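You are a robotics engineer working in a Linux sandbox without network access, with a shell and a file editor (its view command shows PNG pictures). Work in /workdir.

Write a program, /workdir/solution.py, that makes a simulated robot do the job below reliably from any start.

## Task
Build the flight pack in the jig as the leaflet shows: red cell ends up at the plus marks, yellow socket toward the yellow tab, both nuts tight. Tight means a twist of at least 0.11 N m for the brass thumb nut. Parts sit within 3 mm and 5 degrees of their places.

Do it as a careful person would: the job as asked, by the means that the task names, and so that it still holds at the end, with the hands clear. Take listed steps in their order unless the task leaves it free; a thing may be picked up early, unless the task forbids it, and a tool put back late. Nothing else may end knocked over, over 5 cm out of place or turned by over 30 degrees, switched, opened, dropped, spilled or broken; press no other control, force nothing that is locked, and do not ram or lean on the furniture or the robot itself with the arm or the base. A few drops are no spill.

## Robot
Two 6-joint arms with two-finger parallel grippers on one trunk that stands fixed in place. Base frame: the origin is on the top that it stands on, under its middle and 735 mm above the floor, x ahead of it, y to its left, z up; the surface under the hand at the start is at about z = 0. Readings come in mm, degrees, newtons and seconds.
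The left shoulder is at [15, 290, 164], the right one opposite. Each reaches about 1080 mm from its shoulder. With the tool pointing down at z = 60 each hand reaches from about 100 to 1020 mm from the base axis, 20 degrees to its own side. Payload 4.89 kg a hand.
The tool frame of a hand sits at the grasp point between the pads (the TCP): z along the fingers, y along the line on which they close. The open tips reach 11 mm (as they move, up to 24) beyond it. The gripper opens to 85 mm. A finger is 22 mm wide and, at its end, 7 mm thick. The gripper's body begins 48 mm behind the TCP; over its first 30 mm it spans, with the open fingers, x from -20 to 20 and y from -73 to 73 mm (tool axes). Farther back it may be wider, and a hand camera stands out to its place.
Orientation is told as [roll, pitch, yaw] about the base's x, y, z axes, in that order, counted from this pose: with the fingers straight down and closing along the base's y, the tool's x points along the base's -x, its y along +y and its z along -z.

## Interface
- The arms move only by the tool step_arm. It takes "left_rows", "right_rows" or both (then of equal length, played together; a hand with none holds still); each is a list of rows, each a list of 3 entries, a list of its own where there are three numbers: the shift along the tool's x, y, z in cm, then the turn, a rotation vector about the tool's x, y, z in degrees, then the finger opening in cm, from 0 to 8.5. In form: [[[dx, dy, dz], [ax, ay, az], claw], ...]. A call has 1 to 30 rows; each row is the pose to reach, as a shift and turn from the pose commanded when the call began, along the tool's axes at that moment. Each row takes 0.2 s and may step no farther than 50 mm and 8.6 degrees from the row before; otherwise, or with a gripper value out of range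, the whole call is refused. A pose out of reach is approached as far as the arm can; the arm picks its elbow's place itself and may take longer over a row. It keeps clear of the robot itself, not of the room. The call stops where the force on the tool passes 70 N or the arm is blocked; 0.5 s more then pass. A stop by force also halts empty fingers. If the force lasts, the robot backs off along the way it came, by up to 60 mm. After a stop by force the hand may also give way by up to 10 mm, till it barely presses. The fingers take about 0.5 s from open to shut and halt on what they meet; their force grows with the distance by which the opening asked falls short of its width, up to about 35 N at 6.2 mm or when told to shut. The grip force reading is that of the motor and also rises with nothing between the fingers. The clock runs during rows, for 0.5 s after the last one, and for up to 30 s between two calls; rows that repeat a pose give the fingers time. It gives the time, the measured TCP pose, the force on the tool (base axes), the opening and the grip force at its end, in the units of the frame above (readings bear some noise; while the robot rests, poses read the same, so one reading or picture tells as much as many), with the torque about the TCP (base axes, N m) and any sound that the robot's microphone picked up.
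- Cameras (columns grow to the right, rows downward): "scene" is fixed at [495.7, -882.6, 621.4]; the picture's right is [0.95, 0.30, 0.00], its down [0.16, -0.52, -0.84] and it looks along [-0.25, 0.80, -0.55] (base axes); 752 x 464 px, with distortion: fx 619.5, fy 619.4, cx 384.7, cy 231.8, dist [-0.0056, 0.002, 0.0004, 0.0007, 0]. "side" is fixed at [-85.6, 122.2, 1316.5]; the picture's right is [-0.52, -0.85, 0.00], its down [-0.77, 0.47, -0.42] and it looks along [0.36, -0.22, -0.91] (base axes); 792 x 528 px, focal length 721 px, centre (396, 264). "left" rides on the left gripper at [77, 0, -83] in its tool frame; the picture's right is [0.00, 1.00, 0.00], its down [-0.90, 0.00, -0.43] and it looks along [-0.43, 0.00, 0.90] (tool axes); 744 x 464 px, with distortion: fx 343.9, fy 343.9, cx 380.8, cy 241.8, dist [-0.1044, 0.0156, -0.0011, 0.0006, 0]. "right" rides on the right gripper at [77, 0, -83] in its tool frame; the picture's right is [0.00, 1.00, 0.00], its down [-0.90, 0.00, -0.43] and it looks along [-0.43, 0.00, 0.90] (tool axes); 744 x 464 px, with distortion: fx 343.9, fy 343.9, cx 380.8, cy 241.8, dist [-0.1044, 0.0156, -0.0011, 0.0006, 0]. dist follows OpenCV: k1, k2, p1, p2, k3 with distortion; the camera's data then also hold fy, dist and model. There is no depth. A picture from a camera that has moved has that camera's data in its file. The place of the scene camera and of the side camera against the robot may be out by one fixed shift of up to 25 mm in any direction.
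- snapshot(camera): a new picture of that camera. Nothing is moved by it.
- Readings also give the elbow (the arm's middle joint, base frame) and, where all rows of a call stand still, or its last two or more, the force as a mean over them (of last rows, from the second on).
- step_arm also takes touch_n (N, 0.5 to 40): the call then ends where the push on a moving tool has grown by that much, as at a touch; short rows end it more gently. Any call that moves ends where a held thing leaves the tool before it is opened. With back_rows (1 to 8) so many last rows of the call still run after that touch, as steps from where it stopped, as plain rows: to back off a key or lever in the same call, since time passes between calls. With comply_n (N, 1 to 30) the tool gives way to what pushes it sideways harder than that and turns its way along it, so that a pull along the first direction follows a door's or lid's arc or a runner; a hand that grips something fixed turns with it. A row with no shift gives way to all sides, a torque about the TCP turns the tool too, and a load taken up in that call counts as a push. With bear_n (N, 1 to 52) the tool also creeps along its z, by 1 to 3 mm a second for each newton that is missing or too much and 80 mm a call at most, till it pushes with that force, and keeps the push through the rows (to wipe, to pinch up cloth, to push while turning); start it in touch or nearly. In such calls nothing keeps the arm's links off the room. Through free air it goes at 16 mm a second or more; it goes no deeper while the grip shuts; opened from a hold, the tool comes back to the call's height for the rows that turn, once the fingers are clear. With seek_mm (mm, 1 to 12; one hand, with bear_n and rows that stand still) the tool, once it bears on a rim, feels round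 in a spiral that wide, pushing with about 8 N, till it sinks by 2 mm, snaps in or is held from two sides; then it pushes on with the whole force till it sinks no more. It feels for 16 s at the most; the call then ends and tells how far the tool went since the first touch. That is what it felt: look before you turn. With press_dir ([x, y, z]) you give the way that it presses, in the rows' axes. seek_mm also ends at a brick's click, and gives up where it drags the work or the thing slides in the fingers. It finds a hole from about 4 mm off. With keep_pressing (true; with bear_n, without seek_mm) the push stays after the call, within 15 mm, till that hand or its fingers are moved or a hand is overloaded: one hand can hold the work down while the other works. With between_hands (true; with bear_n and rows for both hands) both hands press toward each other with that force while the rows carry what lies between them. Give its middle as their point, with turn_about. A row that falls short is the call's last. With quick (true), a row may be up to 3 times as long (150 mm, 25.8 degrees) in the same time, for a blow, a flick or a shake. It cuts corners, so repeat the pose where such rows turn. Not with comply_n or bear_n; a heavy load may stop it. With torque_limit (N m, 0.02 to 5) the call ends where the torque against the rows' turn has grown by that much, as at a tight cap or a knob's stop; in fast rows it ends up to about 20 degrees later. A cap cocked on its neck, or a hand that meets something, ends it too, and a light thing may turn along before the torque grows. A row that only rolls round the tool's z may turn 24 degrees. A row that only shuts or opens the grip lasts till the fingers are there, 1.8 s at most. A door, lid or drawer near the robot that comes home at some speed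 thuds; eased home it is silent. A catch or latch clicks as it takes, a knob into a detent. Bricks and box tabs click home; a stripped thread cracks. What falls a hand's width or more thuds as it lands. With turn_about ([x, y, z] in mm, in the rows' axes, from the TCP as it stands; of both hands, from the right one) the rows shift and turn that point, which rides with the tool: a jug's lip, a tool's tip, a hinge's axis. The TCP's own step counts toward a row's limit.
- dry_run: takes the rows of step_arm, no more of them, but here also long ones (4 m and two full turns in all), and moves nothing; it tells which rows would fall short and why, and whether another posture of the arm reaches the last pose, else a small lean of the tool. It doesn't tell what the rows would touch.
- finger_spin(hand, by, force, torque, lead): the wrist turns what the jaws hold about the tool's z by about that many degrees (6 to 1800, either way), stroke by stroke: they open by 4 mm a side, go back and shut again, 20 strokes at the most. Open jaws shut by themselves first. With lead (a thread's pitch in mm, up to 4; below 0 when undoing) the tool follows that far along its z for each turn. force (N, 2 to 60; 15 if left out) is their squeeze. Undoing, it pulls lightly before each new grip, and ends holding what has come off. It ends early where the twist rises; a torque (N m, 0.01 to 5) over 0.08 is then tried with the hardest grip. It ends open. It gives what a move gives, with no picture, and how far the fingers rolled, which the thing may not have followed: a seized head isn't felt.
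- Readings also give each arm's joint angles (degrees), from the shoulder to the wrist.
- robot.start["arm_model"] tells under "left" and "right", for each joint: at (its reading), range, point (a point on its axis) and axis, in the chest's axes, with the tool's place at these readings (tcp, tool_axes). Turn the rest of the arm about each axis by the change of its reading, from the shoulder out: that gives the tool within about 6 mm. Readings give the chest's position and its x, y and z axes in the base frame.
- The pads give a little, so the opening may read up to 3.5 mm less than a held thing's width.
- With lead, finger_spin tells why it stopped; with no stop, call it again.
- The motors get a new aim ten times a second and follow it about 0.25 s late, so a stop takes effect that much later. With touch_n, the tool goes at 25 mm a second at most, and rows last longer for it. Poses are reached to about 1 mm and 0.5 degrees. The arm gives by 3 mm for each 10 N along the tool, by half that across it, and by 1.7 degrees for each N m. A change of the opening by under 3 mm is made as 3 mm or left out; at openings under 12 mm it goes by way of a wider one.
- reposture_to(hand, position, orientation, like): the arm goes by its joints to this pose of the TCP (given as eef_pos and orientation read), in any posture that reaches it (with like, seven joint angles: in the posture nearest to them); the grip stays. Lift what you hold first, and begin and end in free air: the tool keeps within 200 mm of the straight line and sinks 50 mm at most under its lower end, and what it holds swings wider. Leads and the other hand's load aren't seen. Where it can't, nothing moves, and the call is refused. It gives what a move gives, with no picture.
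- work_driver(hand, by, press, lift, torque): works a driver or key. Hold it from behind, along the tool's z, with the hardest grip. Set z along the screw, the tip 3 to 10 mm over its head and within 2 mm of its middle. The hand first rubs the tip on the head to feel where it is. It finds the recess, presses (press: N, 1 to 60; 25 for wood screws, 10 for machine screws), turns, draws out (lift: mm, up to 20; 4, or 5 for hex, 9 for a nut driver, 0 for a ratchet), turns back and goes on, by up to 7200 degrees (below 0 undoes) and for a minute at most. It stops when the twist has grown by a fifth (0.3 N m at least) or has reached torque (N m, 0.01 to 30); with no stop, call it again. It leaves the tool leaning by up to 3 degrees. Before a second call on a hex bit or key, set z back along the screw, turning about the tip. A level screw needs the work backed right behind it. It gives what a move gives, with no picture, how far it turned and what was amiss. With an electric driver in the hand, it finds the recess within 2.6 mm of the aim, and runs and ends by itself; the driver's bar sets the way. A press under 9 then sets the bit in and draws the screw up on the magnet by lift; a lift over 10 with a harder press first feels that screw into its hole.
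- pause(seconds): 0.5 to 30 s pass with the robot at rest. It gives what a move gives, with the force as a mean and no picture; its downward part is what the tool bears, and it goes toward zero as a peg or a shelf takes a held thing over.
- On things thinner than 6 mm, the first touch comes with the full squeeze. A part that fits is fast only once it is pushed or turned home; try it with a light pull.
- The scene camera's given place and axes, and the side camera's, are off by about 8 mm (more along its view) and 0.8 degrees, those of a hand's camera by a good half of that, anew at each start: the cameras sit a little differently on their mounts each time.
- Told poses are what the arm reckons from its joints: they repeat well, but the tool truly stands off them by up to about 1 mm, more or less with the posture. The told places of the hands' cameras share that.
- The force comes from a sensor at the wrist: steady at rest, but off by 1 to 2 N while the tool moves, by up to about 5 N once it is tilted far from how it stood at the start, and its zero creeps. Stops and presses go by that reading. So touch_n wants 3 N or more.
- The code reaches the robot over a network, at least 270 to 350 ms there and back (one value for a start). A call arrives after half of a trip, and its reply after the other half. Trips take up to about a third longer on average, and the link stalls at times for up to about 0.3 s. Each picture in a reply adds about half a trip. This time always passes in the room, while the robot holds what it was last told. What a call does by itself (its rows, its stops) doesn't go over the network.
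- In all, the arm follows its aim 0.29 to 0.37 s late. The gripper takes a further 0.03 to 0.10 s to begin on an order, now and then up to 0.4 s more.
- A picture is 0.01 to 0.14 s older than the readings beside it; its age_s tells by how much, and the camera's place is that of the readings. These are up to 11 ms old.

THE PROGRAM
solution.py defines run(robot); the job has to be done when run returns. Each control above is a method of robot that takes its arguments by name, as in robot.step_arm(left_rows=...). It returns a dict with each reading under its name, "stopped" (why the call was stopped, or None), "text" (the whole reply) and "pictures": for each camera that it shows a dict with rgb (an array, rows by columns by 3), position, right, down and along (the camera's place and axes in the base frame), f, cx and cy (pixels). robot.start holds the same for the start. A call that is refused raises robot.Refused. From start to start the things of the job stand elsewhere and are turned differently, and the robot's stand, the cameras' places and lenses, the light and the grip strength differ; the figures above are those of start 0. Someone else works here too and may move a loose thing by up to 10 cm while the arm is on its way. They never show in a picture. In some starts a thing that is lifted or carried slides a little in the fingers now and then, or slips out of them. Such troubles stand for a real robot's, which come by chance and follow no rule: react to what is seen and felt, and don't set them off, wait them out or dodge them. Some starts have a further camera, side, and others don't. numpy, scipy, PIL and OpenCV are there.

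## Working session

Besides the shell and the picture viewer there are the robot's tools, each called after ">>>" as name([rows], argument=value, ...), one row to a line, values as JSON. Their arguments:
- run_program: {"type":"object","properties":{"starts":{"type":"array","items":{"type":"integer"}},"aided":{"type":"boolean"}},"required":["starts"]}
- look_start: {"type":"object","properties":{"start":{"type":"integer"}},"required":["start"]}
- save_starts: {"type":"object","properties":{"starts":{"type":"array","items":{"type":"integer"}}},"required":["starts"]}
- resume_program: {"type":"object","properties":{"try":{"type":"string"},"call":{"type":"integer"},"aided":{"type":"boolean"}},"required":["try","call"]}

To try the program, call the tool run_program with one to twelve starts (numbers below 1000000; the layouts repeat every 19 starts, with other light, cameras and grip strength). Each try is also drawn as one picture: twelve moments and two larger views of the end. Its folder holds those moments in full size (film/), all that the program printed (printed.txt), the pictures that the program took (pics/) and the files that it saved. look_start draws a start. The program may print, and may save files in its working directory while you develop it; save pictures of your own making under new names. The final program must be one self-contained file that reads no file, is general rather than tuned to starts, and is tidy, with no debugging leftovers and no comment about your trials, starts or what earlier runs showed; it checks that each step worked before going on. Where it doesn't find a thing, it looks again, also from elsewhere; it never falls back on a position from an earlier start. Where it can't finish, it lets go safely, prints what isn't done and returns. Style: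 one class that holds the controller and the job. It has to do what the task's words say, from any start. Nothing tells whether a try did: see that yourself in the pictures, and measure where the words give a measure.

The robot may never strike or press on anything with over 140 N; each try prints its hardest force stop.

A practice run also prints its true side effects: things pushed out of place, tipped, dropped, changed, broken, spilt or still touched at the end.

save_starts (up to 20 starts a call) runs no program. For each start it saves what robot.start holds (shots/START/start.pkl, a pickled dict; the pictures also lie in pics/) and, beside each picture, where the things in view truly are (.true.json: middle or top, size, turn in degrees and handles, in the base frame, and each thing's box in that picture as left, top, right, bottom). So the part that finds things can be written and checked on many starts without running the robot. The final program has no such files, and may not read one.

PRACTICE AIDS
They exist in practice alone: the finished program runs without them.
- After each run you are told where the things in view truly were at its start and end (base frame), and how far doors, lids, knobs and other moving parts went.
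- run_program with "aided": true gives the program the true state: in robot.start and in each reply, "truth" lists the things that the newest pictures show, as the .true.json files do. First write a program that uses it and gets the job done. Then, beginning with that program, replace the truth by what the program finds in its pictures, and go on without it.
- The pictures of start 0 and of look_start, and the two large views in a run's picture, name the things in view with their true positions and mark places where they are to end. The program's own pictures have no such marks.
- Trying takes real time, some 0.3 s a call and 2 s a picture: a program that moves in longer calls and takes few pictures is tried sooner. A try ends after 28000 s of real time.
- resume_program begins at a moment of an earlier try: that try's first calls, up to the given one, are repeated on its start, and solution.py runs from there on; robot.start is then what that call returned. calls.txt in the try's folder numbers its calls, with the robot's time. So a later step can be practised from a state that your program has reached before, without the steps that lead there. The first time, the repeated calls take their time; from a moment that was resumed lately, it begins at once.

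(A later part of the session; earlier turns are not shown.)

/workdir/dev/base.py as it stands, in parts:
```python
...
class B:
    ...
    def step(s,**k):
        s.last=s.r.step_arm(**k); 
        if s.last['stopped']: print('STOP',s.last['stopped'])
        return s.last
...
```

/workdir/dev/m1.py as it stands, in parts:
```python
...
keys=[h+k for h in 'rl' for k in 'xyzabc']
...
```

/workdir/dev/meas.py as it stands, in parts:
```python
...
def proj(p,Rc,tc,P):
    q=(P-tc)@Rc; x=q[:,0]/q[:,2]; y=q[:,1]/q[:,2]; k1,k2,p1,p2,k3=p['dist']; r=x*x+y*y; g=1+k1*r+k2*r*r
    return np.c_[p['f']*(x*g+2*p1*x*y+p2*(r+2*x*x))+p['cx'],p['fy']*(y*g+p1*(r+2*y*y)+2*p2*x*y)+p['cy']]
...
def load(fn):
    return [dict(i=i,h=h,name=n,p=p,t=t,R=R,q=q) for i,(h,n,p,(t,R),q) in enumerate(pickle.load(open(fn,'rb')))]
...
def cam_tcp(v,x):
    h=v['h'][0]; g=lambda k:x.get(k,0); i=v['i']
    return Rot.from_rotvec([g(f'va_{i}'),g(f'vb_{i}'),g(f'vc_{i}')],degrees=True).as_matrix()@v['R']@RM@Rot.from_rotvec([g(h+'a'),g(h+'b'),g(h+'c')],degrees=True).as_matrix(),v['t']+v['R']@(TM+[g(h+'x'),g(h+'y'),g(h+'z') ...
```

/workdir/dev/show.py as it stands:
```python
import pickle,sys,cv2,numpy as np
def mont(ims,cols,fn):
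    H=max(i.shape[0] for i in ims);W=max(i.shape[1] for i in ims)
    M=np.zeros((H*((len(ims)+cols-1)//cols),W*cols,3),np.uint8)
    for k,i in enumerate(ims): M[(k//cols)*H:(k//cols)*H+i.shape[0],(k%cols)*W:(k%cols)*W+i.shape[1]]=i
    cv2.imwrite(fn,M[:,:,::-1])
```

View /workdir/v/a.png

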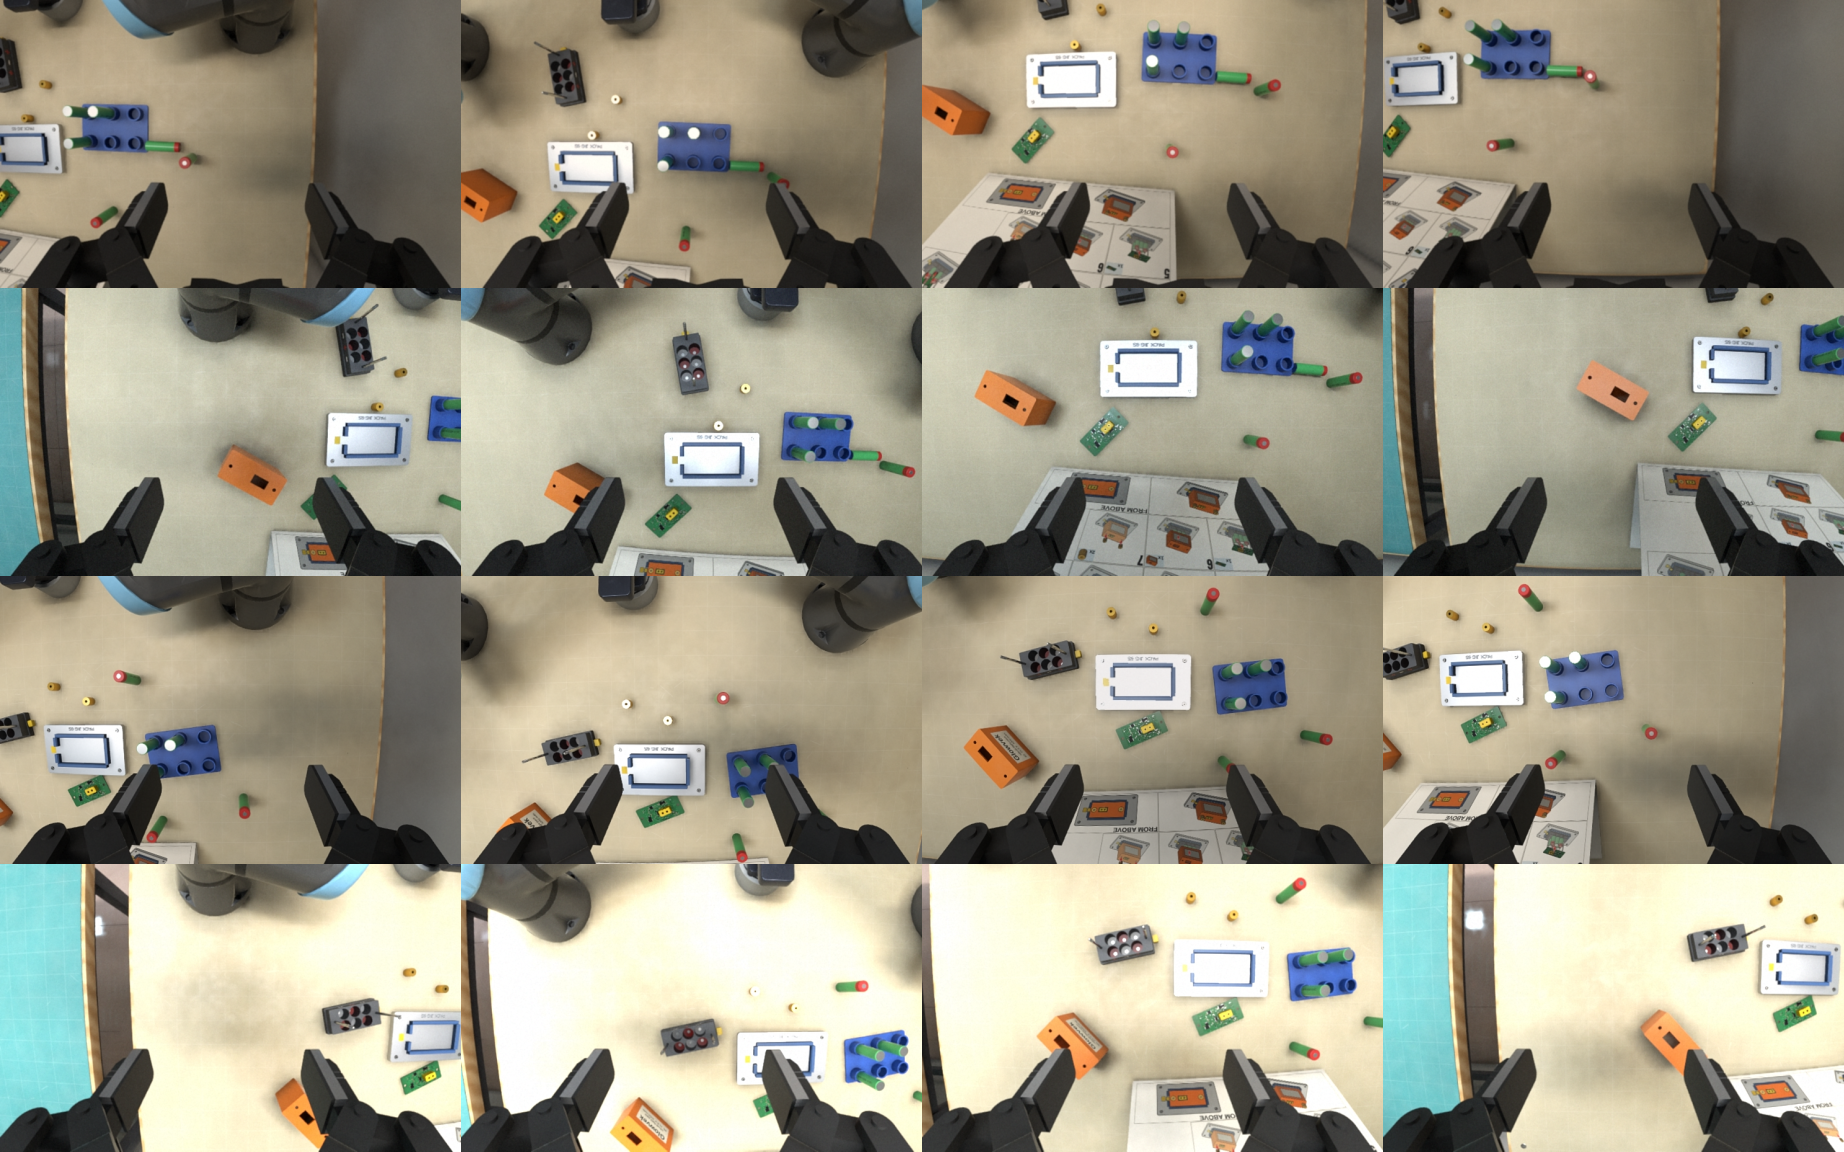

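```bash
cd /workdir; cat dev/m1.py; cat dev/m4.py | head -40; python3 -c "
import pickle,numpy as np
s=pickle.load(open('shots/0/start.pkl','rb'))
print(s.keys()); print(s['arm_model']['right']); p=s['pictures']['left']; print({k:v for k,v in p.items() if k!='rgb'})
print(pickle.load(open('runs/007_start1/truth.pkl','rb'))[:5])
"
```

```text
import sys;sys.path.insert(0,'dev')
from meas import *
from show import mont
from scipy.optimize import least_squares
np.set_printoptions(precision=2,suppress=True)
L=load('runs/003_start0/views.pkl'); V=[v for v in L if v['name']=='jig']
obs=[]
for v in V:
    im=v['p']['rgb'].astype(int); m=((im[...,1]-im[...,2]>60)&(im[...,0]-im[...,1]<50)&(im[...,0]>im[...,1])).astype(np.uint8)
    n,lab,st,c=cv2.connectedComponentsWithStats(m); u=proj(v['p'],*cam_told(v,{}),np.array([[333,-166,10.]]))[0]
    k=min([k for k in range(1,n) if st[k,4]>40],key=lambda k:np.linalg.norm(c[k]-u))
    if np.linalg.norm(c[k]-u)<30: obs.append((v,c[k]))
keys=[h+k for h in 'rl' for k in 'xyzabc']
def f(z):
    x=dict(zip(keys,z[3:])); return np.r_[np.concatenate([proj(v['p'],*cam_told(v,x),z[None,:3])[0]-c for v,c in obs]),z[3:]/np.array([5,5,5,1,1,1]*2)*.5,z[2]-10]
s=least_squares(f,[333,-166,10]+[0]*12,loss='soft_l1'); print(s.x,s.fun)
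x=dict(zip(keys,s.x[3:])); x.update(x=s.x[0],y=s.x[1]+73,yaw=-90,pz=10,fh=10,ch=3,cw=3,fw=8,ix=55.7,iy=28.2,gap=8,ll=58.5,sl=28.2,px=185,py=107,mx=73,mw=11,mh=15,sx=80,sy=42,sd=9)
def jig(x):
    z=x['pz']; sec=np.array([(0,z),(x['fw'],z),(x['fw'],z+x['fh']),(x['cw'],z+x['fh']),(0,z+x['fh']-x['ch'])]); P=[]
    for s in (1,-1):
        P.append((np.array([(e,s*(x['iy']+a),b) for e in(-x['ll'],x['ll']) for a,b in sec]),'s'))
        P.append((np.array([((x['ix']+a),s*e,b) for e in(x['gap'],x['sl']) for a,b in sec]),'s'))
    P.append((np.array([(-(x['ix']+a),e,b) for e in(-x['sl'],x['sl']) for a,b in sec]),'s'))
    P.append((flat(rounded(x['px'],x['py'],5),z),'flat')); P.append((flat(rounded(x['mw'],x['mh'],.01,2,(x['mx'],0)),z),'flat'))
    for a in(1,-1):
        for b in(1,-1): P.append((flat(circle(x['sd'],(a*x['sx'],b*x['sy']),16),z+.5),'flat'))
    return place(x,P)
if __name__=='__main__':
  x,_=fit(V,jig,x,keys+['x','y','yaw','px','py'],cam_told,ranges=(8,6,4,3))
  for cam in (cam_told,cam_tcp):
    y,_=fit(V,jig,x,list(x),cam,ranges=(5,4,3,2,2,1.5)); print({k:round(float(v),2) for k,v in y.items()})
  ex={f'v{k}_{v["i"]}':0. for v in V for k in 'xyzabc'}
  for cam in (cam_tcp,cam_told):
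    z,ims=fit(V,jig,{**y,**ex},list(y)+list(ex),cam,prior=dict(vx=.5,vy=.5,vz=.3,va=.05,vb=.05,vc=.05),ranges=(3,2,1.5,1.5),draw=(2,760,460)); print({k:round(float(z[k]),2) for k in y})
    for v in V: print(v['i'],np.array([z[f'v{k}_{v["i"]}'] for k in 'xyzabc']),np.array(v['q']).round())
  pickle.dump(z,open('dev/cal0.pkl','wb'))
  mont([ims[1],ims[3],ims[9],ims[4]],2,'v/a.png')
import sys;sys.path.insert(0,'dev')
from meas import *
from show import mont
import json,glob
cal={'rx': 1.4, 'ry': -4.98, 'rz': -9.06, 'ra': 0.41, 'rb': -0.08, 'rc': -0.08, 'lx': 1.49, 'ly': 1.73, 'lz': -6.27, 'la': -0.2, 'lb': -0.37, 'lc': -0.45}
V=[]
for i,n in enumerate((3,6,8,10,13,15,18,27)):
    p=json.load(open(f'runs/002_start0/pics/{n:03d}_left.json')); p['rgb']=cv2.imread(f'runs/002_start0/pics/{n:03d}_left.png')[:,:,::-1].copy()
    C=np.array([p['right'],p['down'],p['along']]).T; R=C@RM.T; V.append(dict(i=i,h='left',p=p,R=R,t=np.array(p['position'])-R@TM))
def leaf(x): return place(x,[(np.array([[0,-210,0],[0,210,0],[x['d'],210,x['h']],[x['d'],-210,x['h']]]),'flat')])
c=np.array([623,-3,0])+rz(8)@[-96,0,0]
x,ims=fit(V,leaf,{**cal,'x':c[0],'y':c[1],'yaw':8,'d':187,'h':265},['x','y','yaw','d','h'],cam_tcp,ranges=(15,10,6,4,3,2))
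print({k:round(x[k],1) for k in ['x','y','yaw','d','h']})
v=V[0]; Y,Z=np.meshgrid(np.arange(230,-230,-.7),np.arange(280,-10,-.7)); P=np.c_[Z.ravel()*x['d']/x['h'],Y.ravel(),Z.ravel()]@rz(x['yaw']).T+[x['x'],x['y'],0]
uv=proj(v['p'],*cam_tcp(v,cal),P).reshape(*Y.shape,2).astype(np.float32); im=cv2.remap(v['p']['rgb'],uv[...,0],uv[...,1],cv2.INTER_CUBIC).astype(float)
m=((im[...,0]>1.9*im[...,1])&(im[...,1]>1.5*im[...,2])).astype(np.uint8); m=cv2.morphologyEx(m,cv2.MORPH_CLOSE,np.ones((9,9)))
n,lab,st,c=cv2.connectedComponentsWithStats(m)
for k in range(1,n):
    if st[k,4]>300: print('y',round(230-c[k,0]*.7),'z',round(280-c[k,1]*.7),'size',st[k,2:4]*.7)
L=load('runs/003_start0/views.pkl'); o=[]
for z in (100,125):
  for v in (L[42],L[43]):
    X,Y=np.meshgrid(np.arange(120,-160,-.7),np.arange(100,-100,-.7),indexing='ij'); P=np.c_[X.ravel(),Y.ravel(),np.full(X.size,z)]
    uv=proj(v['p'],*cam_tcp(v,cal),P).reshape(*X.shape,2).astype(np.float32); i=cv2.remap(v['p']['rgb'],uv[...,0],uv[...,1],cv2.INTER_CUBIC); i=(255*(i/255)**.6).astype(np.uint8)
    for a in (-50,0,50): cv2.line(i,(int((100-a)/.7),0),(int((100-a)/.7),999),(255,0,0)); cv2.line(i,(0,int((120-a)/.7)),(999,int((120-a)/.7)),(255,0,0))
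    o.append(i)
mont(o,4,'v/a.png')
dict_keys(['stopped', 'text', 'time', 'left_eef_pos', 'left_orientation', 'left_ft_force', 'left_ft_torque', 'left_opening', 'left_finger_force', 'left_joint angles', 'left_elbow', 'right_eef_pos', 'right_orientation', 'right_ft_force', 'right_ft_torque', 'right_opening', 'right_finger_force', 'right_joint angles', 'right_elbow', 'chest position', 'chest axes', 'pictures', 'arm_model'])
{'at': [-23.25, 2.63, 0.0, 92.15, 94.75, 90.0, -23.19], 'range': [[-170.0, 170.0], [-95.0, 112.0], [0.0, 0.0], [2.0, 164.0], [-66.0, 273.0], [-170.0, 170.0], [-175.0, 175.0]], 'point': [[60.0, -420.0, 0.0], [114.5, -293.2, 0.0], [114.5, -293.2, 0.0], [80.7, -421.3, 424.6], [439.6, -575.5, 391.9], [489.7, -458.8, 391.9], [581.6, -498.3, 291.8]], 'axis': [[0.0, 0.0, 1.0], [0.3948, 0.9188, 0.0], [0.0, 0.0, 0.0], [0.3948, 0.9188, 0.0], [-0.3948, -0.9188, 0.0], [-0.9188, 0.3948, 0.0005], [-0.0005, 0.0002, -1.0]], 'slides': [False, False, False, False, False, False, False], 'tcp': [581.5, -498.2, 149.8], 'tool_axes': [[-1.0, 0.0011, 0.0005], [0.0011, 1.0, 0.0002], [-0.0005, 0.0002, -1.0]]}
{'position': array([472.3, 106.9, 370.4]), 'right': array([7.e-04, 1.e+00, 2.e-04]), 'down': array([ 9.027e-01, -8.000e-04,  4.302e-01]), 'along': array([ 4.302e-01, -1.000e-04, -9.027e-01]), 'f': 343.9, 'cx': 380.8, 'cy': 241.8, 'fy': 343.9, 'dist': array([-0.1044,  0.0156, -0.0011,  0.0006,  0.    ]), 'model': 'radial', 'age_s': 0.047}
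[{'name': 'black cell carrier', 'centre': [137.0, -144.0, 49.0], 'size': [121.0, 55.0, 98.0], 'yaw': -170.0, 'tilt': 0, 'foot_top_z': [0.0, 98.0]}, {'name': 'green contact board', 'centre': [455.0, -191.0, 8.0], 'size': [100.0, 46.0, 16.0], 'yaw': 135.0, 'tilt': 0, 'foot_top_z': [0.0, 16.0]}, {'name': 'orange pack cover', 'centre': [390.0, -352.0, 38.0], 'size': [110.0, 55.0, 75.0], 'yaw': 61.0, 'tilt': 0, 'foot_top_z': [0.0, 75.0]}, {'name': 'green lithium cell', 'centre': [348.0, 289.0, 35.0], 'size': [21.0, 21.0, 70.0], 'yaw': 43.0, 'tilt': 0, 'foot_top_z': [0.0, 70.0]}, {'name': 'green lithium cell', 'centre': [255.0, 123.0, 40.0], 'size': [21.0, 21.0, 70.0], 'yaw': -42.0, 'tilt': 180, 'foot_top_z': [5.0, 75.0]}]
```

```bash
mkdir -p /workdir/src; cd /workdir; python3 -c "
import pickle
z=pickle.load(open('dev/cal0.pkl','rb')); print({k:round(float(v),2) for k,v in z.items() if k[0]!='v'})"
cat > src/a.py <<'EOF'
"""Build the flight pack in its jig, with two arms and their hand cameras.

Lengths are in mm and angles in degrees. Poses are 4 x 4 matrices in the base frame. A part's own
frame has its origin under its middle, z up, and x toward its yellow mark, tab, socket or window.
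"""
from functools import lru_cache
from itertools import product
from types import SimpleNamespace

import cv2
import numpy as np
from numpy.linalg import inv, norm
from scipy.optimize import least_squares
from scipy.spatial import ConvexHull
from scipy.spatial.transform import Rotation


# ---------------------------------------------------------------------------------------- geometry

def frame(x=0.0, y=0.0, z=0.0, roll=0.0, pitch=0.0, yaw=0.0):
    pose = np.eye(4)
    pose[:3, :3] = Rotation.from_euler("xyz", [roll, pitch, yaw], degrees=True).as_matrix()
    pose[:3, 3] = x, y, z
    return pose


def carry(pose, points):
    """Points of the pose's own frame, told in the frame in which the pose is given."""
    return np.asarray(points, float) @ pose[:3, :3].T + pose[:3, 3]


def nudge(pose, step, axes=np.eye(3)):
    """The pose shifted by step[:3] and turned about its origin by step[3:], both along axes."""
    moved = pose.copy()
    moved[:3, 3] += axes @ step[:3]
    moved[:3, :3] = Rotation.from_rotvec(axes @ step[3:], degrees=True).as_matrix() @ pose[:3, :3]
    return moved


def rotation_vector(matrix):
    return Rotation.from_matrix(matrix[:3, :3]).as_rotvec(degrees=True)


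def difference(start, end):
    """The step with which nudge takes start to end."""
    return np.r_[end[:3, 3] - start[:3, 3], rotation_vector(end[:3, :3] @ start[:3, :3].T)]


def yaw_of(pose):
    return np.degrees(np.arctan2(pose[1, 0], pose[0, 0]))


def tilt_of(pose):
    return np.degrees(np.arccos(np.clip(pose[2, 2], -1, 1)))


def at_height(pose, z):
    return frame(z=z - pose[2, 3]) @ pose


def circle(diameter, x=0.0, y=0.0, corners=24):
    angle = np.linspace(0, 2 * np.pi, corners, endpoint=False)
    return np.c_[np.cos(angle), np.sin(angle)] * diameter / 2 * (1 + 3.3 / corners ** 2) + (x, y)


def oblong(length, width, radius=0.0, x=0.0, y=0.0):
    angle = np.radians([a + b for a in (0, 90, 180, 270) for b in (0, 30, 60, 90)])
    corners = np.repeat([(1, 1), (-1, 1), (-1, -1), (1, -1)], 4, axis=0)
    inner = corners * (length / 2 - radius, width / 2 - radius)
    return inner + radius * np.c_[np.cos(angle), np.sin(angle)] + (x, y)


def level(outline, z):
    return np.c_[outline, np.full(len(outline), z)]


def mark(outline, z):
    """A flat outline on a part: it shows in pictures and hides nothing."""
    return SimpleNamespace(corners=level(outline, z), planes=None)


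def solid(corners):
    """A convex piece of a part: its outline shows in pictures and it hides what is behind it."""
    corners = np.array(corners, float)
    planes = np.unique(ConvexHull(corners).equations.round(5), axis=0)
    return SimpleNamespace(corners=corners, planes=planes)


def prism(outline, bottom, top):
    return solid(np.r_[level(outline, bottom), level(outline, top)])


def box(xs, ys, zs):
    return solid(list(product(xs, ys, zs)))


def hides(piece, eye, points):
    """Which of the points the solid piece hides from the eye; all in the piece's frame."""
    near = piece.planes[:, :3] @ eye + piece.planes[:, 3] + 0.15
    far = points @ piece.planes[:, :3].T + piece.planes[:, 3] + 0.15
    crossing = near / np.where(near == far, 1e-9, near - far)
    enters = np.where((near > 0) & (far <= 0), crossing, 0).max(axis=1)
    leaves = np.where((near <= 0) & (far > 0), crossing, 1).min(axis=1)
    return (enters < leaves) & ~((near > 0) & (far > 0)).any(axis=1)


# --------------------------------------------------------------------------------------- the parts

PLUS_POCKETS = [(-23.2, -11.6), (0.0, 11.6), (23.2, -11.6)]
MINUS_POCKETS = [(-23.2, 11.6), (0.0, -11.6), (23.2, 11.6)]
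STUDS = [(-43.6, 0.0), (43.6, 0.0)]
RINGS = list(product((-52.0, 0.0, 52.0), (-30.0, 30.0)))
JIG_TOP, STAND_TOP = 11.7, 5.0
POCKET_FLOOR, BLOCK_TOP, FLANGE_TOP, STUD_TOP = 5.0, 28.0, 11.0, 98.0
CELL_LENGTH, COVER_HEIGHT = 70.0, 75.0
FENCE = [(0, JIG_TOP), (7.9, JIG_TOP), (7.9, JIG_TOP + 10), (2, JIG_TOP + 10), (0, JIG_TOP + 8)]

SHAPES = {
    "jig": [
        prism(oblong(189, 109, 5), JIG_TOP - 1, JIG_TOP),
        mark(oblong(12, 16, x=74.2), JIG_TOP),
        *[mark(circle(9, x, y, 12), JIG_TOP + 0.5) for x in (-82.05, 82.05) for y in (-43.05, 43.05)],
        *[solid([(x, side * (28.13 + out), z) for x in (-58.55, 58.55) for out, z in FENCE])
          for side in (-1, 1)],
        *[solid([(side * (55.66 + out), y, z) for y in ends for out, z in FENCE])
          for side, ends in ((-1, (-28, 28)), (1, (-28, -8.6)), (1, (8.6, 28)))]],
    "carrier": [
        prism(oblong(110, 55, 3), 0, FLANGE_TOP),
        prism(oblong(104, 49, 2), FLANGE_TOP, BLOCK_TOP),
        prism(oblong(10, 12, 1, x=61), 0, 10),
        *[mark(circle(22, *place), BLOCK_TOP) for place in PLUS_POCKETS + MINUS_POCKETS],
        *[solid(np.r_[level(circle(5, *place, 10), BLOCK_TOP), level(circle(5, *place, 10), 96.4),
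                      level(circle(2.5, *place, 10), STUD_TOP)]) for place in STUDS]],
    "plus": [prism(circle(21), 0, 60), prism(circle(21), 60, 69), mark(circle(21), 69),
             mark(circle(8.3, corners=12), CELL_LENGTH)],
    "minus": [prism(circle(21), 1, 10), prism(circle(21), 10, CELL_LENGTH),
              mark(circle(21), CELL_LENGTH)],
    "board": [
        prism(oblong(100.5, 46, 3), 0, 2),
        prism(oblong(25.7, 13.4, 1.5, x=14), 2, 15),
        *[mark(circle(3.4, x, corners=12), 15) for x in (9, 19)],
        *[mark(circle(6.15, *place, 12), 2) for place in STUDS]],
    "cover": [
        prism(oblong(110, 55, 3), 0, COVER_HEIGHT),
        mark(oblong(110, 55, 3), COVER_HEIGHT),
        mark(oblong(28.8, 16.8, x=14), COVER_HEIGHT),
        *[mark(circle(6.5, *place, 12), COVER_HEIGHT) for place in STUDS]],
    "nut": [prism(circle(17.5), 0, 18), mark(circle(17.5), 18), mark(circle(5.6, corners=12), 18)],
    "stand": [
        prism(oblong(150, 100, 5), 0, STAND_TOP),
        *[prism(circle(28.5, *place), STAND_TOP, 23) for place in RINGS]],
    "leaflet": [solid([(x, y, z) for y in (-210, 210)
                       for x, z in ((0, 0), (173, 259), (193, 259), (193, 0))])],
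    "trunk": [prism(circle(90), 0, 100), box((-120, 78), (-35, 35), (85, 115))],
}


@lru_cache(maxsize=None)
def skin(kind):
    """Points all over the solid pieces of a part, a few mm apart."""
    spacing = 10.0 if kind == "leaflet" else 3.0
    points = []
    for piece in SHAPES[kind]:
        if piece.planes is None:
            continue
        for a, b, c in piece.corners[ConvexHull(piece.corners).simplices]:
            count = int(max(norm(a - b), norm(b - c), norm(c - a)) / spacing) + 2
            u, v = np.tril_indices(count)
            points.append(a + (np.outer(u, b - a) + np.outer(v, c - b)) / (count - 1))
    points = np.concatenate(points)
    return points[np.unique((points / spacing).round(), axis=0, return_index=True)[1]]


# --------------------------------------------------------------------------------------- the robot

SIDE = {"left": 1, "right": -1}
DOWN = frame(pitch=180)                             # the tool with its fingers straight down
CAMERA_MOUNT = frame(77, 0, -82.8, roll=-25.48, yaw=90)
WRIST_BACK, WRIST_ASIDE = 242.0, 127.0              # wrist: behind the TCP, beside the arm's plane
TWIST_LIMIT = 168.0


def finger_reach(opening):
    """How far the finger tips stand beyond the TCP."""
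    return np.interp(opening, (0, 14, 21, 35, 49, 55, 70, 85),
                     (23.7, 24.1, 23.9, 22.9, 20.8, 20.0, 16.2, 10.7))


def gripper_boxes(opening):
    """The hand as boxes in the tool frame, each as its x, y and z range; the fingers come first."""
    gap, tip = opening / 2, finger_reach(opening)
    finger = [((-11, 11), (gap, gap + 7.5), (tip - 7, tip)),
              ((-11, 11), (gap, gap + 13.5), (tip - 38, tip - 7)),
              ((-14, 14), (gap + 2, min(gap + 33, 74)), (tip - 70, tip - 38))]
    mirrored = [(xs, (-ys[1], -ys[0]), zs) for xs, ys, zs in finger]
    body = [((-20, 20), (-74, 74), (-80, -48)), ((-57, 40), (-74, 74), (-125, -80)),
            ((60, 100), (-16, 16), (-118, -80)), ((-60, 60), (-60, 60), (-300, -125))]
    return np.array(finger + mirrored + body, float)


@lru_cache(maxsize=None)
def finger_shape(opening):
    """What a hand's camera sees of its own hand, with a small margin."""
    return [box(*(ranges + (-1.5, 1.5))) for ranges in gripper_boxes(opening)[:7]]
EOF
cat > dev/t1.py <<'EOF'
import sys,pickle;sys.path.insert(0,'dev')
exec(open('src/a.py').read())
from show import mont
import meas
L=meas.load('runs/004_start0/views.pkl'); print([(v['h'],v['name']) for v in L])
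cal={'rx': 1.4, 'ry': -4.98, 'rz': -9.06, 'ra': 0.41, 'rb': -0.08, 'rc': -0.08, 'lx': 1.49, 'ly': 1.73, 'lz': -6.27, 'la': -0.2, 'lb': -0.37, 'lc': -0.45}
ims=[]
for v in L:
    try: w=float(''.join(c for c in str(v['name']) if c in '0123456789.'))
    except: continue
    if v['h']!='right': continue
    if w<9: w*=10
    im=(255*(v['p']['rgb']/255)**.5).astype(np.uint8).copy()
    for b in finger_shape(round(w)):
        P=b.corners@v['R'].T+v['t']; uv=meas.proj(v['p'],*meas.cam_tcp(v,cal),P)
        if abs(uv).max()<3000: cv2.polylines(im,[cv2.convexHull(uv.astype(np.int32))],True,(255,0,0))
    ims.append(im[230:])
mont(ims[:8],2,'v/a.png')
EOF
python3 dev/t1.py
```

```text
{'rx': 2.09, 'ry': -5.15, 'rz': -9.0, 'ra': 0.42, 'rb': -0.08, 'rc': -0.13, 'lx': 1.62, 'ly': 1.72, 'lz': -6.43, 'la': -0.26, 'lb': -0.35, 'lc': -0.51, 'x': 329.3, 'y': -100.56, 'yaw': -90.02, 'pz': 11.5, 'fh': 10.11, 'ch': 2.07, 'cw': 2.0, 'fw': 7.89, 'ix': 55.72, 'iy': 28.16, 'gap': 8.58, 'll': 58.6, 'sl': 28.01, 'px': 189.35, 'py': 109.23, 'mx': 74.28, 'mw': 11.93, 'mh': 15.96, 'sx': 82.16, 'sy': 43.08, 'sd': 9.04}
[('right', 'claw8.5'), ('right', 'claw7'), ('right', 'claw5.5'), ('right', 'claw4.9'), ('right', 'claw3.5'), ('right', 'claw2.1'), ('right', 'claw1.4'), ('right', 'claw0')]
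```

View /workdir/v/a.png

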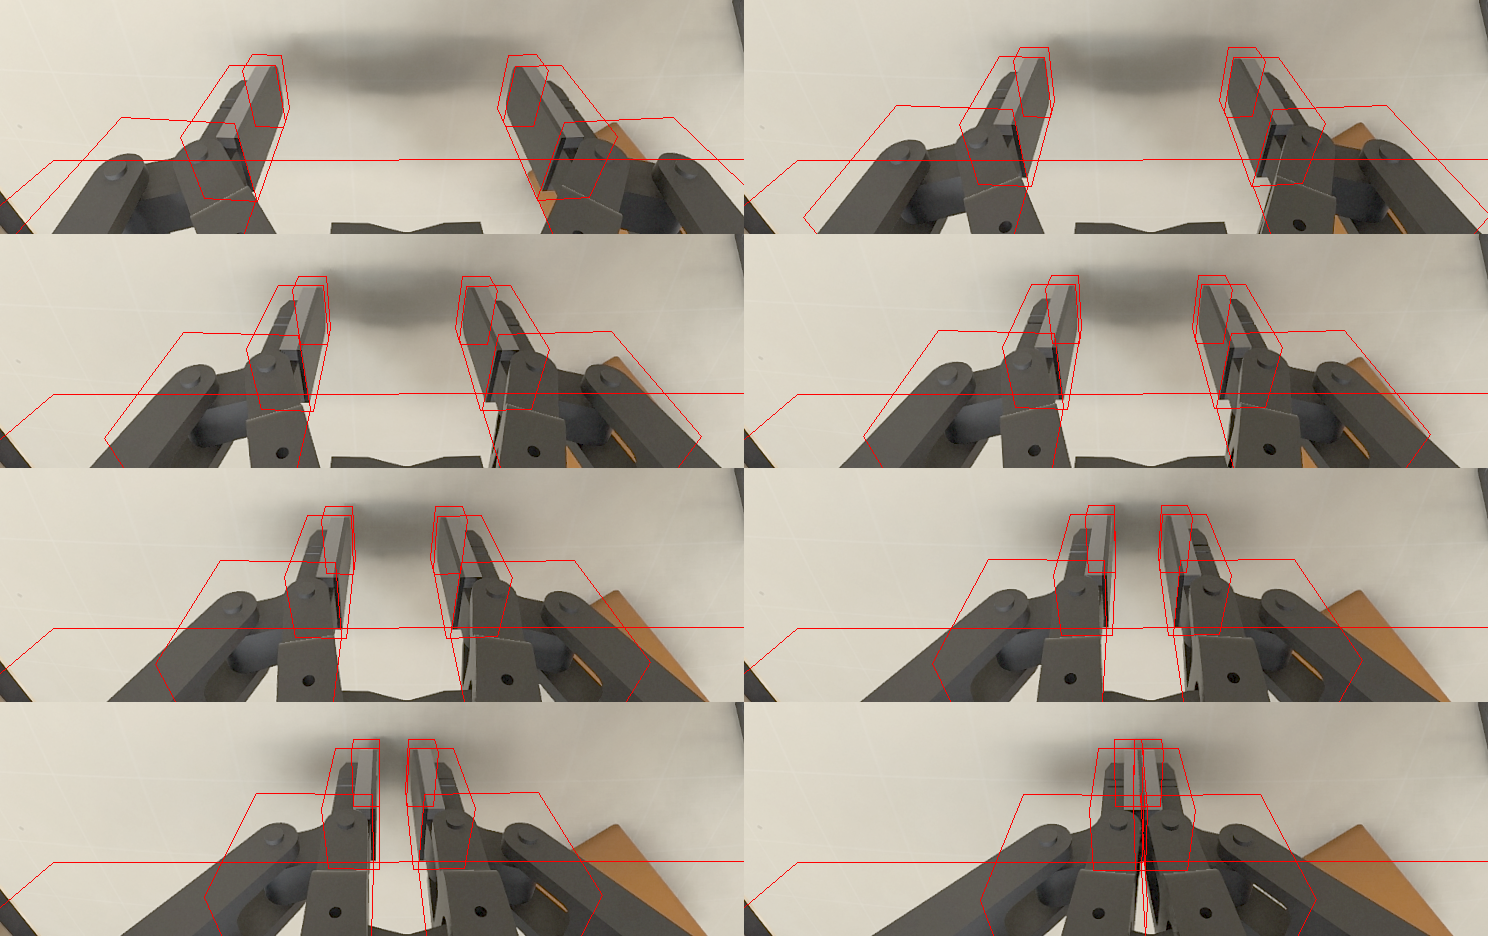

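```bash
cd /workdir; python3 - <<'EOF'
s=open('src/a.py').read()
i=s.index('def gripper_boxes')
s=s[:i]+'''def gripper_boxes(opening):
    """The hand as boxes in the tool frame, each as its x, y and z range; the fingers come first."""
    gap, tip = opening / 2, finger_reach(opening)
    finger = [((-11, 11), (gap, gap + 7.5), (tip - 7, tip)),
              ((-11, 11), (gap, gap + 13.5), (tip - 38, tip - 7)),
              ((-14, 14), (gap + 2, min(gap + 33, 74)), (tip - 70, tip - 38)),
              ((-20, 20), (gap + 2, 74), (-80, -48))]
    mirrored = [(xs, (-ys[1], -ys[0]), zs) for xs, ys, zs in finger]
    body = [((-20, 20), (-45, 45), (-80, -48)), ((-57, 40), (-74, 74), (-125, -80)),
            ((60, 100), (-16, 16), (-118, -80)), ((-60, 60), (-60, 60), (-300, -125))]
    return np.array(finger + mirrored + body, float)
'''
open('src/a.py','w').write(s)
EOF
cat > src/b.py <<'EOF'


# ------------------------------------------------------------------------------------------ seeing

def project(view, points):
    """The pixels at which a view shows these points."""
    x, y, depth = carry(inv(view.camera), points).T
    x, y = x / np.maximum(depth, 1), y / np.maximum(depth, 1)
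    k1, k2, p1, p2, k3 = view.lens["dist"]
    r2 = np.minimum(x * x + y * y, 2.5)
    gain = 1 + r2 * (k1 + r2 * (k2 + r2 * k3))
    u = x * gain + 2 * p1 * x * y + p2 * (r2 + 2 * x * x)
    v = y * gain + 2 * p2 * x * y + p1 * (r2 + 2 * y * y)
    return np.c_[view.lens["f"] * u + view.lens["cx"], view.lens["fy"] * v + view.lens["cy"]]


def sample(image, pixels):
    """The image's values at an array of pixels; zero outside of it."""
    pixels = np.clip(pixels, -9, 9999).astype(np.float32)
    if pixels.ndim == 2:
        return cv2.remap(image, pixels[None], None, cv2.INTER_LINEAR)[0]
    return cv2.remap(image, pixels, None, cv2.INTER_LINEAR)


def set_mount(view, mount):
    """Put the view's camera on its hand and note which pixels the fingers leave free."""
    view.camera = view.tool @ mount
    view.free = np.zeros(view.image.shape[:2], np.float32)
    view.free[6:-24, 6:-6] = 1
    for ranges in gripper_boxes(view.opening)[:8]:
        pixels = project(view, carry(view.tool, list(product(*(ranges + (-1.2, 1.2))))))
        cv2.fillConvexPoly(view.free, cv2.convexHull(pixels.astype(np.int32)), 0)


def table_colour(views):
    """The colour that the bare table has in these views of one camera."""
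    table = level(list(product(range(150, 500, 10), range(-350, 350, 10))), 0)
    colours = []
    for view in views:
        pixels = project(view, table)
        colours.append(sample(view.image, pixels)[sample(view.free, pixels) == 1])
    colours = np.concatenate(colours)
    brightness = np.median(colours.mean(axis=1))
    usable = (colours.max(axis=1) < 252) & (colours.mean(axis=1) > 0.7 * brightness)
    colours = colours[usable] if usable.sum() > 100 else colours
    return brightness * np.median(colours / colours.mean(axis=1, keepdims=True), axis=0)


def ramp(values, none, full):
    return np.clip((values - none) / (full - none), 0, 1)


def colour_maps(image, table):
    """How much each pixel looks like each of the parts' colours, judged against the table's."""
    r, g, b = np.moveaxis(np.log((image + 6) / (table + 6)).astype(np.float32), 2, 0)
    warm, cool, light = r - g, b - g, np.maximum(np.maximum(r, g), b)
    maps = {
        "orange": ramp(warm, 0.15, 0.35) * ramp(cool, 0.0, -0.15),
        "red": ramp(warm, 0.25, 0.55) * ramp(cool + 0.25 * warm, -0.2, 0.0),
        "green": ramp(warm, -0.15, -0.35) * ramp(cool, 0.3, 0.15),
        "blue": ramp(cool - warm, 0.4, 0.7) * ramp(cool, 0.15, 0.3),
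        "yellow": ramp(cool, -0.15, -0.45) * ramp(warm, 0.5, 0.35) * ramp(warm, -0.2, -0.05),
        "dark": ramp(light, -0.35, -0.75),
        "pale": ramp(cool, 0.04, 0.12) * ramp(light, -0.6, -0.4) * ramp(cool - warm, 0.6, 0.4)}
    maps["cell"] = np.maximum(maps["green"], maps["red"])
    return maps


def patch(length, width, x=0.0, y=0.0, hole=(0, 0)):
    """Points that fill an oblong, leaving out a smaller oblong in its middle."""
    points = np.array(list(product(np.arange(-length / 2, length / 2 + 0.1, 1.0),
                                   np.arange(-width / 2, width / 2 + 0.1, 1.0))))
    return points[(2 * abs(points) >= hole).any(axis=1)] + (x, y)


def disc(diameter, hole=0.0):
    points = patch(diameter, diameter)
    return points[(2 * norm(points, axis=1) <= diameter) & (2 * norm(points, axis=1) >= hole)]


# What each thing looks like from above: (colour, height, weight, where in its own frame).
LOOKS = {
    "jig": [("blue", 21, 0.8, patch(124, 70, hole=(114, 60))), ("blue", 12, -1.0, patch(84, 30)),
            ("blue", 12, -0.5, patch(186, 106, hole=(156, 92))), ("yellow", 12, 0.3, patch(8, 12, 74))],
    "leaflet": [("orange", 53, 0.4, patch(16, 36, 35, 99)), ("orange", 37, 0.4, patch(12, 54, 25, -102)),
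                ("orange", 121, 0.1, patch(12, 24, 81, 49)), ("pale", 12, 0.4, patch(8, 400, 8)),
                ("pale", 0, -0.4, patch(8, 400, -12))],
    "stand": [("blue", 5, 1.0, patch(144, 94)), ("blue", 5, -1.0, patch(176, 126, hole=(160, 110)))],
    "carrier": [("dark", 26, 0.8, patch(100, 46)), ("dark", 26, -0.8, patch(140, 86, hole=(120, 66))),
                ("yellow", 8, 0.3, patch(6, 8, 61))],
    "cover": [("orange", 75, 0.6, patch(106, 52, hole=(64, 22))), ("orange", 75, 0.4, patch(20, 12, -14)),
              ("orange", 75, -0.4, patch(20, 12, 14)), ("orange", 75, -0.6, patch(136, 82, hole=(116, 62)))],
    "board": [("green", 2, 0.8, patch(96, 42, hole=(64, 22))), ("yellow", 14, 0.4, patch(20, 10, 14)),
              ("green", 2, -0.8, patch(124, 70, hole=(108, 54)))],
    "upright": [("cell", 28, 0.35, disc(14)), ("cell", 44, 0.35, disc(14)), ("cell", 60, 0.4, disc(14)),
                ("cell", 52, -0.6, disc(44, 30))],
    "lying": [("green", 12, 0.7, patch(52, 14, -5)), ("red", 12, 0.4, patch(6, 14, 30)),
              ("cell", 12, -0.8, patch(96, 46, hole=(80, 30)))],
    "nut": [("yellow", 11, 1.1, disc(12)), ("yellow", 11, -1.0, disc(44, 28))],
}
GRID = 3.0


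def plan_views(views, area):
    """A function that gives the mean of a colour over the views on the level plane at a height."""
    xs, ys = np.meshgrid(np.arange(*area[0], GRID), np.arange(*area[1], GRID))

    @lru_cache(maxsize=2)
    def pixels_at(z):
        points = level(np.c_[xs.ravel(), ys.ravel()], z)
        return [project(view, points).reshape(*xs.shape, 2) for view in views]

    @lru_cache(maxsize=None)
    def plan(colour, z):
        total, count = 0.0, 0.0
        for view, pixels in zip(views, pixels_at(z)):
            free = sample(view.free, pixels)
            total, count = total + free * sample(view.colours[colour], pixels), count + free
        return total / np.maximum(count, min(2, len(views)))

    plan.places = np.stack([xs, ys], axis=2)
    return plan


def search(plan, look, yaws, allowed):
    """The places where a look fits best, as (score, pose on the table), the best one first."""
    scores = []
    for yaw in yaws:
        score = 0.0
        for colour, z, weight, points in LOOKS[look]:
            cells = (points @ frame(yaw=yaw)[:2, :2].T / GRID).round().astype(int)
            half = abs(cells).max()
            kernel = np.zeros((2 * half + 1, 2 * half + 1), np.float32)
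            np.add.at(kernel, (cells[:, 1] + half, cells[:, 0] + half), weight / len(cells))
            score = score + cv2.filter2D(plan(colour, z), -1, kernel, borderType=cv2.BORDER_CONSTANT)
        scores.append(score)
    best = np.max(scores, axis=0) * allowed
    peaks = np.argwhere((best == cv2.dilate(best, np.ones((9, 9)))) & (best > 0.2))
    turn = np.argmax(scores, axis=0)
    found = [(best[i, j], frame(*plan.places[i, j], yaw=yaws[turn[i, j]])) for i, j in peaks]
    return sorted(found, key=lambda entry: -entry[0])


def outline(view, kind, pose, others):
    """Points along the edges that the view shows of a part, in its frame, and their normals."""
    points, ahead = [], []
    for piece in SHAPES[kind]:
        pixels = project(view, carry(pose, piece.corners))
        ring = cv2.convexHull(pixels.astype(np.float32), returnPoints=False)[:, 0]
        lengths = np.minimum(norm(pixels[np.roll(ring, -1)] - pixels[ring], axis=1), 600)
        travelled = np.r_[0, np.cumsum(lengths)]
        stations = np.arange(1.0, travelled[-1] - 0.1, 2.5)
        corners = piece.corners[np.r_[ring, ring[0]]]
        for result, shift in ((points, 0.0), (ahead, 0.05)):
            result.append(np.stack([np.interp(stations + shift, travelled, c) for c in corners.T], 1))
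    points, ahead = np.concatenate(points), np.concatenate(ahead)
    placed = carry(pose, points)
    pixels = project(view, placed)
    along = project(view, carry(pose, ahead)) - pixels
    seen = sample(view.free, pixels) == 1
    for other_kind, other_pose in [(kind, pose)] + [(other.kind, other.pose) for other in others]:
        local = carry(inv(other_pose) @ pose, points)
        eye = carry(inv(other_pose), view.camera[:3, 3])
        for piece in SHAPES[other_kind]:
            if piece.planes is not None and seen.any():
                seen[seen] = ~hides(piece, eye, local[seen])
    normals = np.c_[along[:, 1], -along[:, 0]] / (norm(along, axis=1, keepdims=True) + 1e-12)
    return points[seen], normals[seen]


def edge_profiles(view, pixels, normals, reach):
    """How clear an edge there is, from 0 to 1, at half-pixel steps along each normal."""
    steps = np.arange(-reach - 1, reach + 1.1, 0.5)
    colours = sample(view.image, pixels[:, None] + normals[:, None] * steps[:, None])
    change = norm(colours[:, 4:] - colours[:, :-4], axis=2)
    return change / (change + 8 + 0.12 * colours[:, 2:-2].mean(axis=2))


def crests(profiles):
    """The profiles with all but their peaks set to zero."""
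    inner = profiles[:, 1:-1]
    return np.pad(inner * ((inner >= profiles[:, 2:]) & (inner > profiles[:, :-2])), ((0, 0), (1, 1)))


def nearest_edges(profiles):
    """For each profile the offset of its nearest clear edge, in pixels, and whether it has one."""
    offsets = (np.arange(profiles.shape[1]) - profiles.shape[1] // 2) / 2
    peaks = crests(profiles)
    index = (peaks * np.exp(-(offsets / offsets[-1]) ** 2)).argmax(axis=1).clip(1, len(offsets) - 2)
    rows = np.arange(len(index))
    before, top, after = (profiles[rows, index + shift] for shift in (-1, 0, 1))
    fine = np.clip((before - after) / (2 * (before - 2 * top + after) - 1e-9), -1, 1) / 2
    return offsets[index] + fine, peaks[rows, index] > 0.28


def edge_evidence(views, kind, pose, others, axes, reach):
    """Edge profiles across a part's outline in all views, and how a nudge moves the outline."""
    profiles, slopes = [np.zeros((0, 4 * reach + 1))], [np.zeros((0, 6))]
    for view in views:
        points, normals = outline(view, kind, pose, others)
        if len(points):
            points = carry(pose, points)
            pixels = project(view, points)
            slope = np.stack([((project(view, points + 0.1 * axis) - pixels) * normals).sum(axis=1)
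                              for axis in np.eye(3)], axis=1) / 0.1
            slopes.append(np.c_[slope @ axes, np.radians(np.cross(points - pose[:3, 3], slope)) @ axes])
            profiles.append(edge_profiles(view, pixels, normals, reach))
    return np.concatenate(profiles), np.concatenate(slopes)


def fit(views, kind, pose, span, others=(), axes=np.eye(3)):
    """Lay a part's outline on the edges in the views.

    span tells how far the pose may be out, as the six numbers of a nudge along axes. Gives the
    pose and the share of the outline that then lies on an edge.
    """
    span = np.asarray(span, float)
    profiles, slopes = edge_evidence(views, kind, pose, others, axes, 30)
    if len(slopes) < 20:
        return pose, 0.0
    random = np.random.default_rng(0)
    some = random.permutation(len(slopes))[:500]
    peaks, total = crests(profiles[some]).astype(np.float32), np.zeros(6)
    spread = np.sqrt(((slopes * span) ** 2).sum(axis=1).mean())
    for scale in (1.0, 0.3, 0.1):
        blur = np.clip(0.25 * scale * spread, 1.5, 6)
        soft = cv2.GaussianBlur(peaks, (0, 1), blur)
        trials = np.r_[[total], total + random.uniform(-1, 1, (2500, 6)) * span * scale]
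        index = (2 * trials @ slopes[some].T + 60.5).astype(int).clip(0, 120)
        total = trials[soft[np.arange(len(some)), index].sum(axis=1).argmax()]
    pose = nudge(pose, total, axes)
    prior = np.diag(1 / (span + 1e-4) ** 2)
    for reach in (4, 3, 2):
        profiles, slopes = edge_evidence(views, kind, pose, others, axes, reach)
        if len(slopes) < 20:
            return pose, 0.0
        offsets, found = nearest_edges(profiles)
        step = np.zeros(6)
        for _ in range(6):
            weights = found / (1 + ((offsets - slopes @ step) / (0.3 * reach)) ** 2) ** 2
            weighted = slopes.T * weights
            step = np.linalg.solve(weighted @ slopes + prior, weighted @ offsets - prior @ total)
        pose, total = nudge(pose, step, axes), total + step
    return pose, np.mean(found & (abs(offsets - slopes @ step) < 0.9))
EOF
cat > dev/off.py <<'EOF'
import sys,pickle,time;sys.path.insert(0,'dev')
exec(open('src/a.py').read()+open('src/b.py').read())
from show import mont
np.set_printoptions(precision=2,suppress=True,linewidth=160)
def mk(h,p,tool,opening,mount=CAMERA_MOUNT):
    v=SimpleNamespace(hand=h,tool=tool,opening=opening,lens=p,image=cv2.GaussianBlur(p['rgb'].astype(np.float32),(0,0),.6)); set_mount(v,mount); return v
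def old(fn):
    V=[]
    for h,n,p,(t,R),q in pickle.load(open(fn,'rb')):
        T=np.eye(4);T[:3,:3]=R;T[:3,3]=t; V.append(mk(h,p,T,85))
    return V
def paint(V):
    for h in SIDE:
        W=[v for v in V if v.hand==h]
        if W:
            t=table_colour(W)
            for v in W: v.colours=colour_maps(v.image,t)
def overlay(v,items,zoom=1,size=None,others=()):
    uv=np.concatenate([project(v,carry(p,outline(v,k,p,others)[0])) for k,p in items]); im=(255*(v.image/255)**.75).astype(np.uint8)
    if size is None or not len(uv): M=np.array([[1.,0,0],[0,1,0]]); size=size or im.shape[1::-1]
    else:
        c=(uv.min(0)+uv.max(0))/2; zoom=zoom or min(5,.8*min(np.array(size)/(np.ptp(uv,axis=0)+1))); M=np.array([[zoom,0,size[0]/2-zoom*c[0]],[0,zoom,size[1]/2-zoom*c[1]]])
    im=cv2.warpAffine(im,M,size,flags=cv2.INTER_CUBIC)
    for u in uv: cv2.circle(im,tuple(np.round(M@[*u,1]).astype(int)),1 if zoom>1.5 else 0,(255,0,255),-1)
    return im
EOF
cat > dev/t2.py <<'EOF'
exec(open('dev/off.py').read())
ims=[]
for s in (1,2,6,11,14,15):
    V=old(f'runs/007_start{s}/views.pkl'); paint(V)
    for h in SIDE:
        W=[v for v in V if v.hand==h]; t=time.time()
        plan=plan_views(W,((100,700),(-450,450))); c=search(plan,'jig',range(0,360,5),1); t1=time.time()
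        r=[fit([v],'jig',c[0][1],(12,12,10,0,0,5)) for v in W]
        print(s,h,[round(float(a),2) for a,b in c[:3]],c[0][1][:2,3],yaw_of(c[0][1]).round(),[round(q,2) for p,q in r],[p[2,3].round(1) for p,q in r],round(t1-t,1),round(time.time()-t1,1))
    v=V[5]; C=v.colours
    ims+=[v.image.astype(np.uint8),(np.stack([C['red'],C['green'],C['blue']],2)*255).astype(np.uint8),(np.stack([C['orange'],C['yellow'],np.maximum(C['dark']*.5,C['pale'])],2)*255).astype(np.uint8)]
mont([cv2.resize(i[:360],None,fx=.7,fy=.7,interpolation=cv2.INTER_AREA) for i in ims],3,'v/a.png')
EOF
python3 dev/t2.py 2>&1 | sed 's/np.float64//g'
```

```text
1 left [0.52, 0.36, 0.31] [325. -90.] -90.0 [(0.89), (0.92), (0.83), (0.86)] [(-11.3), (-10.6), (-7.1), (-9.4)] 2.1 0.4
1 right [0.72, 0.35, 0.34] [331. -99.] -90.0 [(0.94), (0.9), (0.9), (0.92)] [(0.9), (3.0), (2.5), (0.1)] 2.1 0.4
2 left [0.51, 0.3, 0.3] [379.  54.] -90.0 [(0.98), (0.94), (0.91), (0.95)] [(-10.3), (-8.7), (-9.4), (-10.2)] 2.1 0.4
2 right [0.79, 0.39, 0.35] [388.  54.] -90.0 [(0.98), (0.98), (0.9), (0.96)] [(9.3), (9.1), (9.8), (7.6)] 2.1 0.3
6 left [0.69, 0.35, 0.35] [376. -45.] -90.0 [(0.94), (0.97), (0.92), (0.93)] [(-4.9), (0.4), (2.6), (-4.0)] 2.1 0.4
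6 right [0.68, 0.44, 0.36] [376. -51.] -90.0 [(0.89), (0.98), (0.92), (0.92)] [(4.2), (8.5), (10.8), (5.6)] 2.1 0.4
11 left [0.61, 0.33, 0.32] [376. -42.] -90.0 [(0.94), (0.95), (0.86), (0.94)] [(-6.9), (-4.2), (-3.4), (-6.3)] 2.1 0.4
11 right [0.82, 0.37, 0.33] [382. -48.] -90.0 [(0.94), (0.96), (0.94), (0.96)] [(6.0), (3.3), (3.6), (4.9)] 2.1 0.4
14 left [0.59, 0.34, 0.34] [379.  54.] -90.0 [(0.96), (0.96), (0.91), (0.92)] [(-7.7), (-3.8), (-2.6), (-5.8)] 2.1 0.3
14 right [0.7, 0.4, 0.39] [376.  45.] -90.0 [(0.86), (0.68), (0.62), (0.86)] [(3.5), (5.3), (8.0), (5.0)] 1.3 0.2
15 left [0.68, 0.33, 0.3] [379.  54.] -90.0 [(0.91), (0.94), (0.86), (0.91)] [(-2.8), (-1.3), (0.3), (-2.0)] 1.3 0.3
15 right [0.79, 0.39, 0.33] [385.  51.] -90.0 [(0.98), (0.95), (0.92), (0.92)] [(9.6), (10.7), (10.7), (6.7)] 1.8 0.3
```

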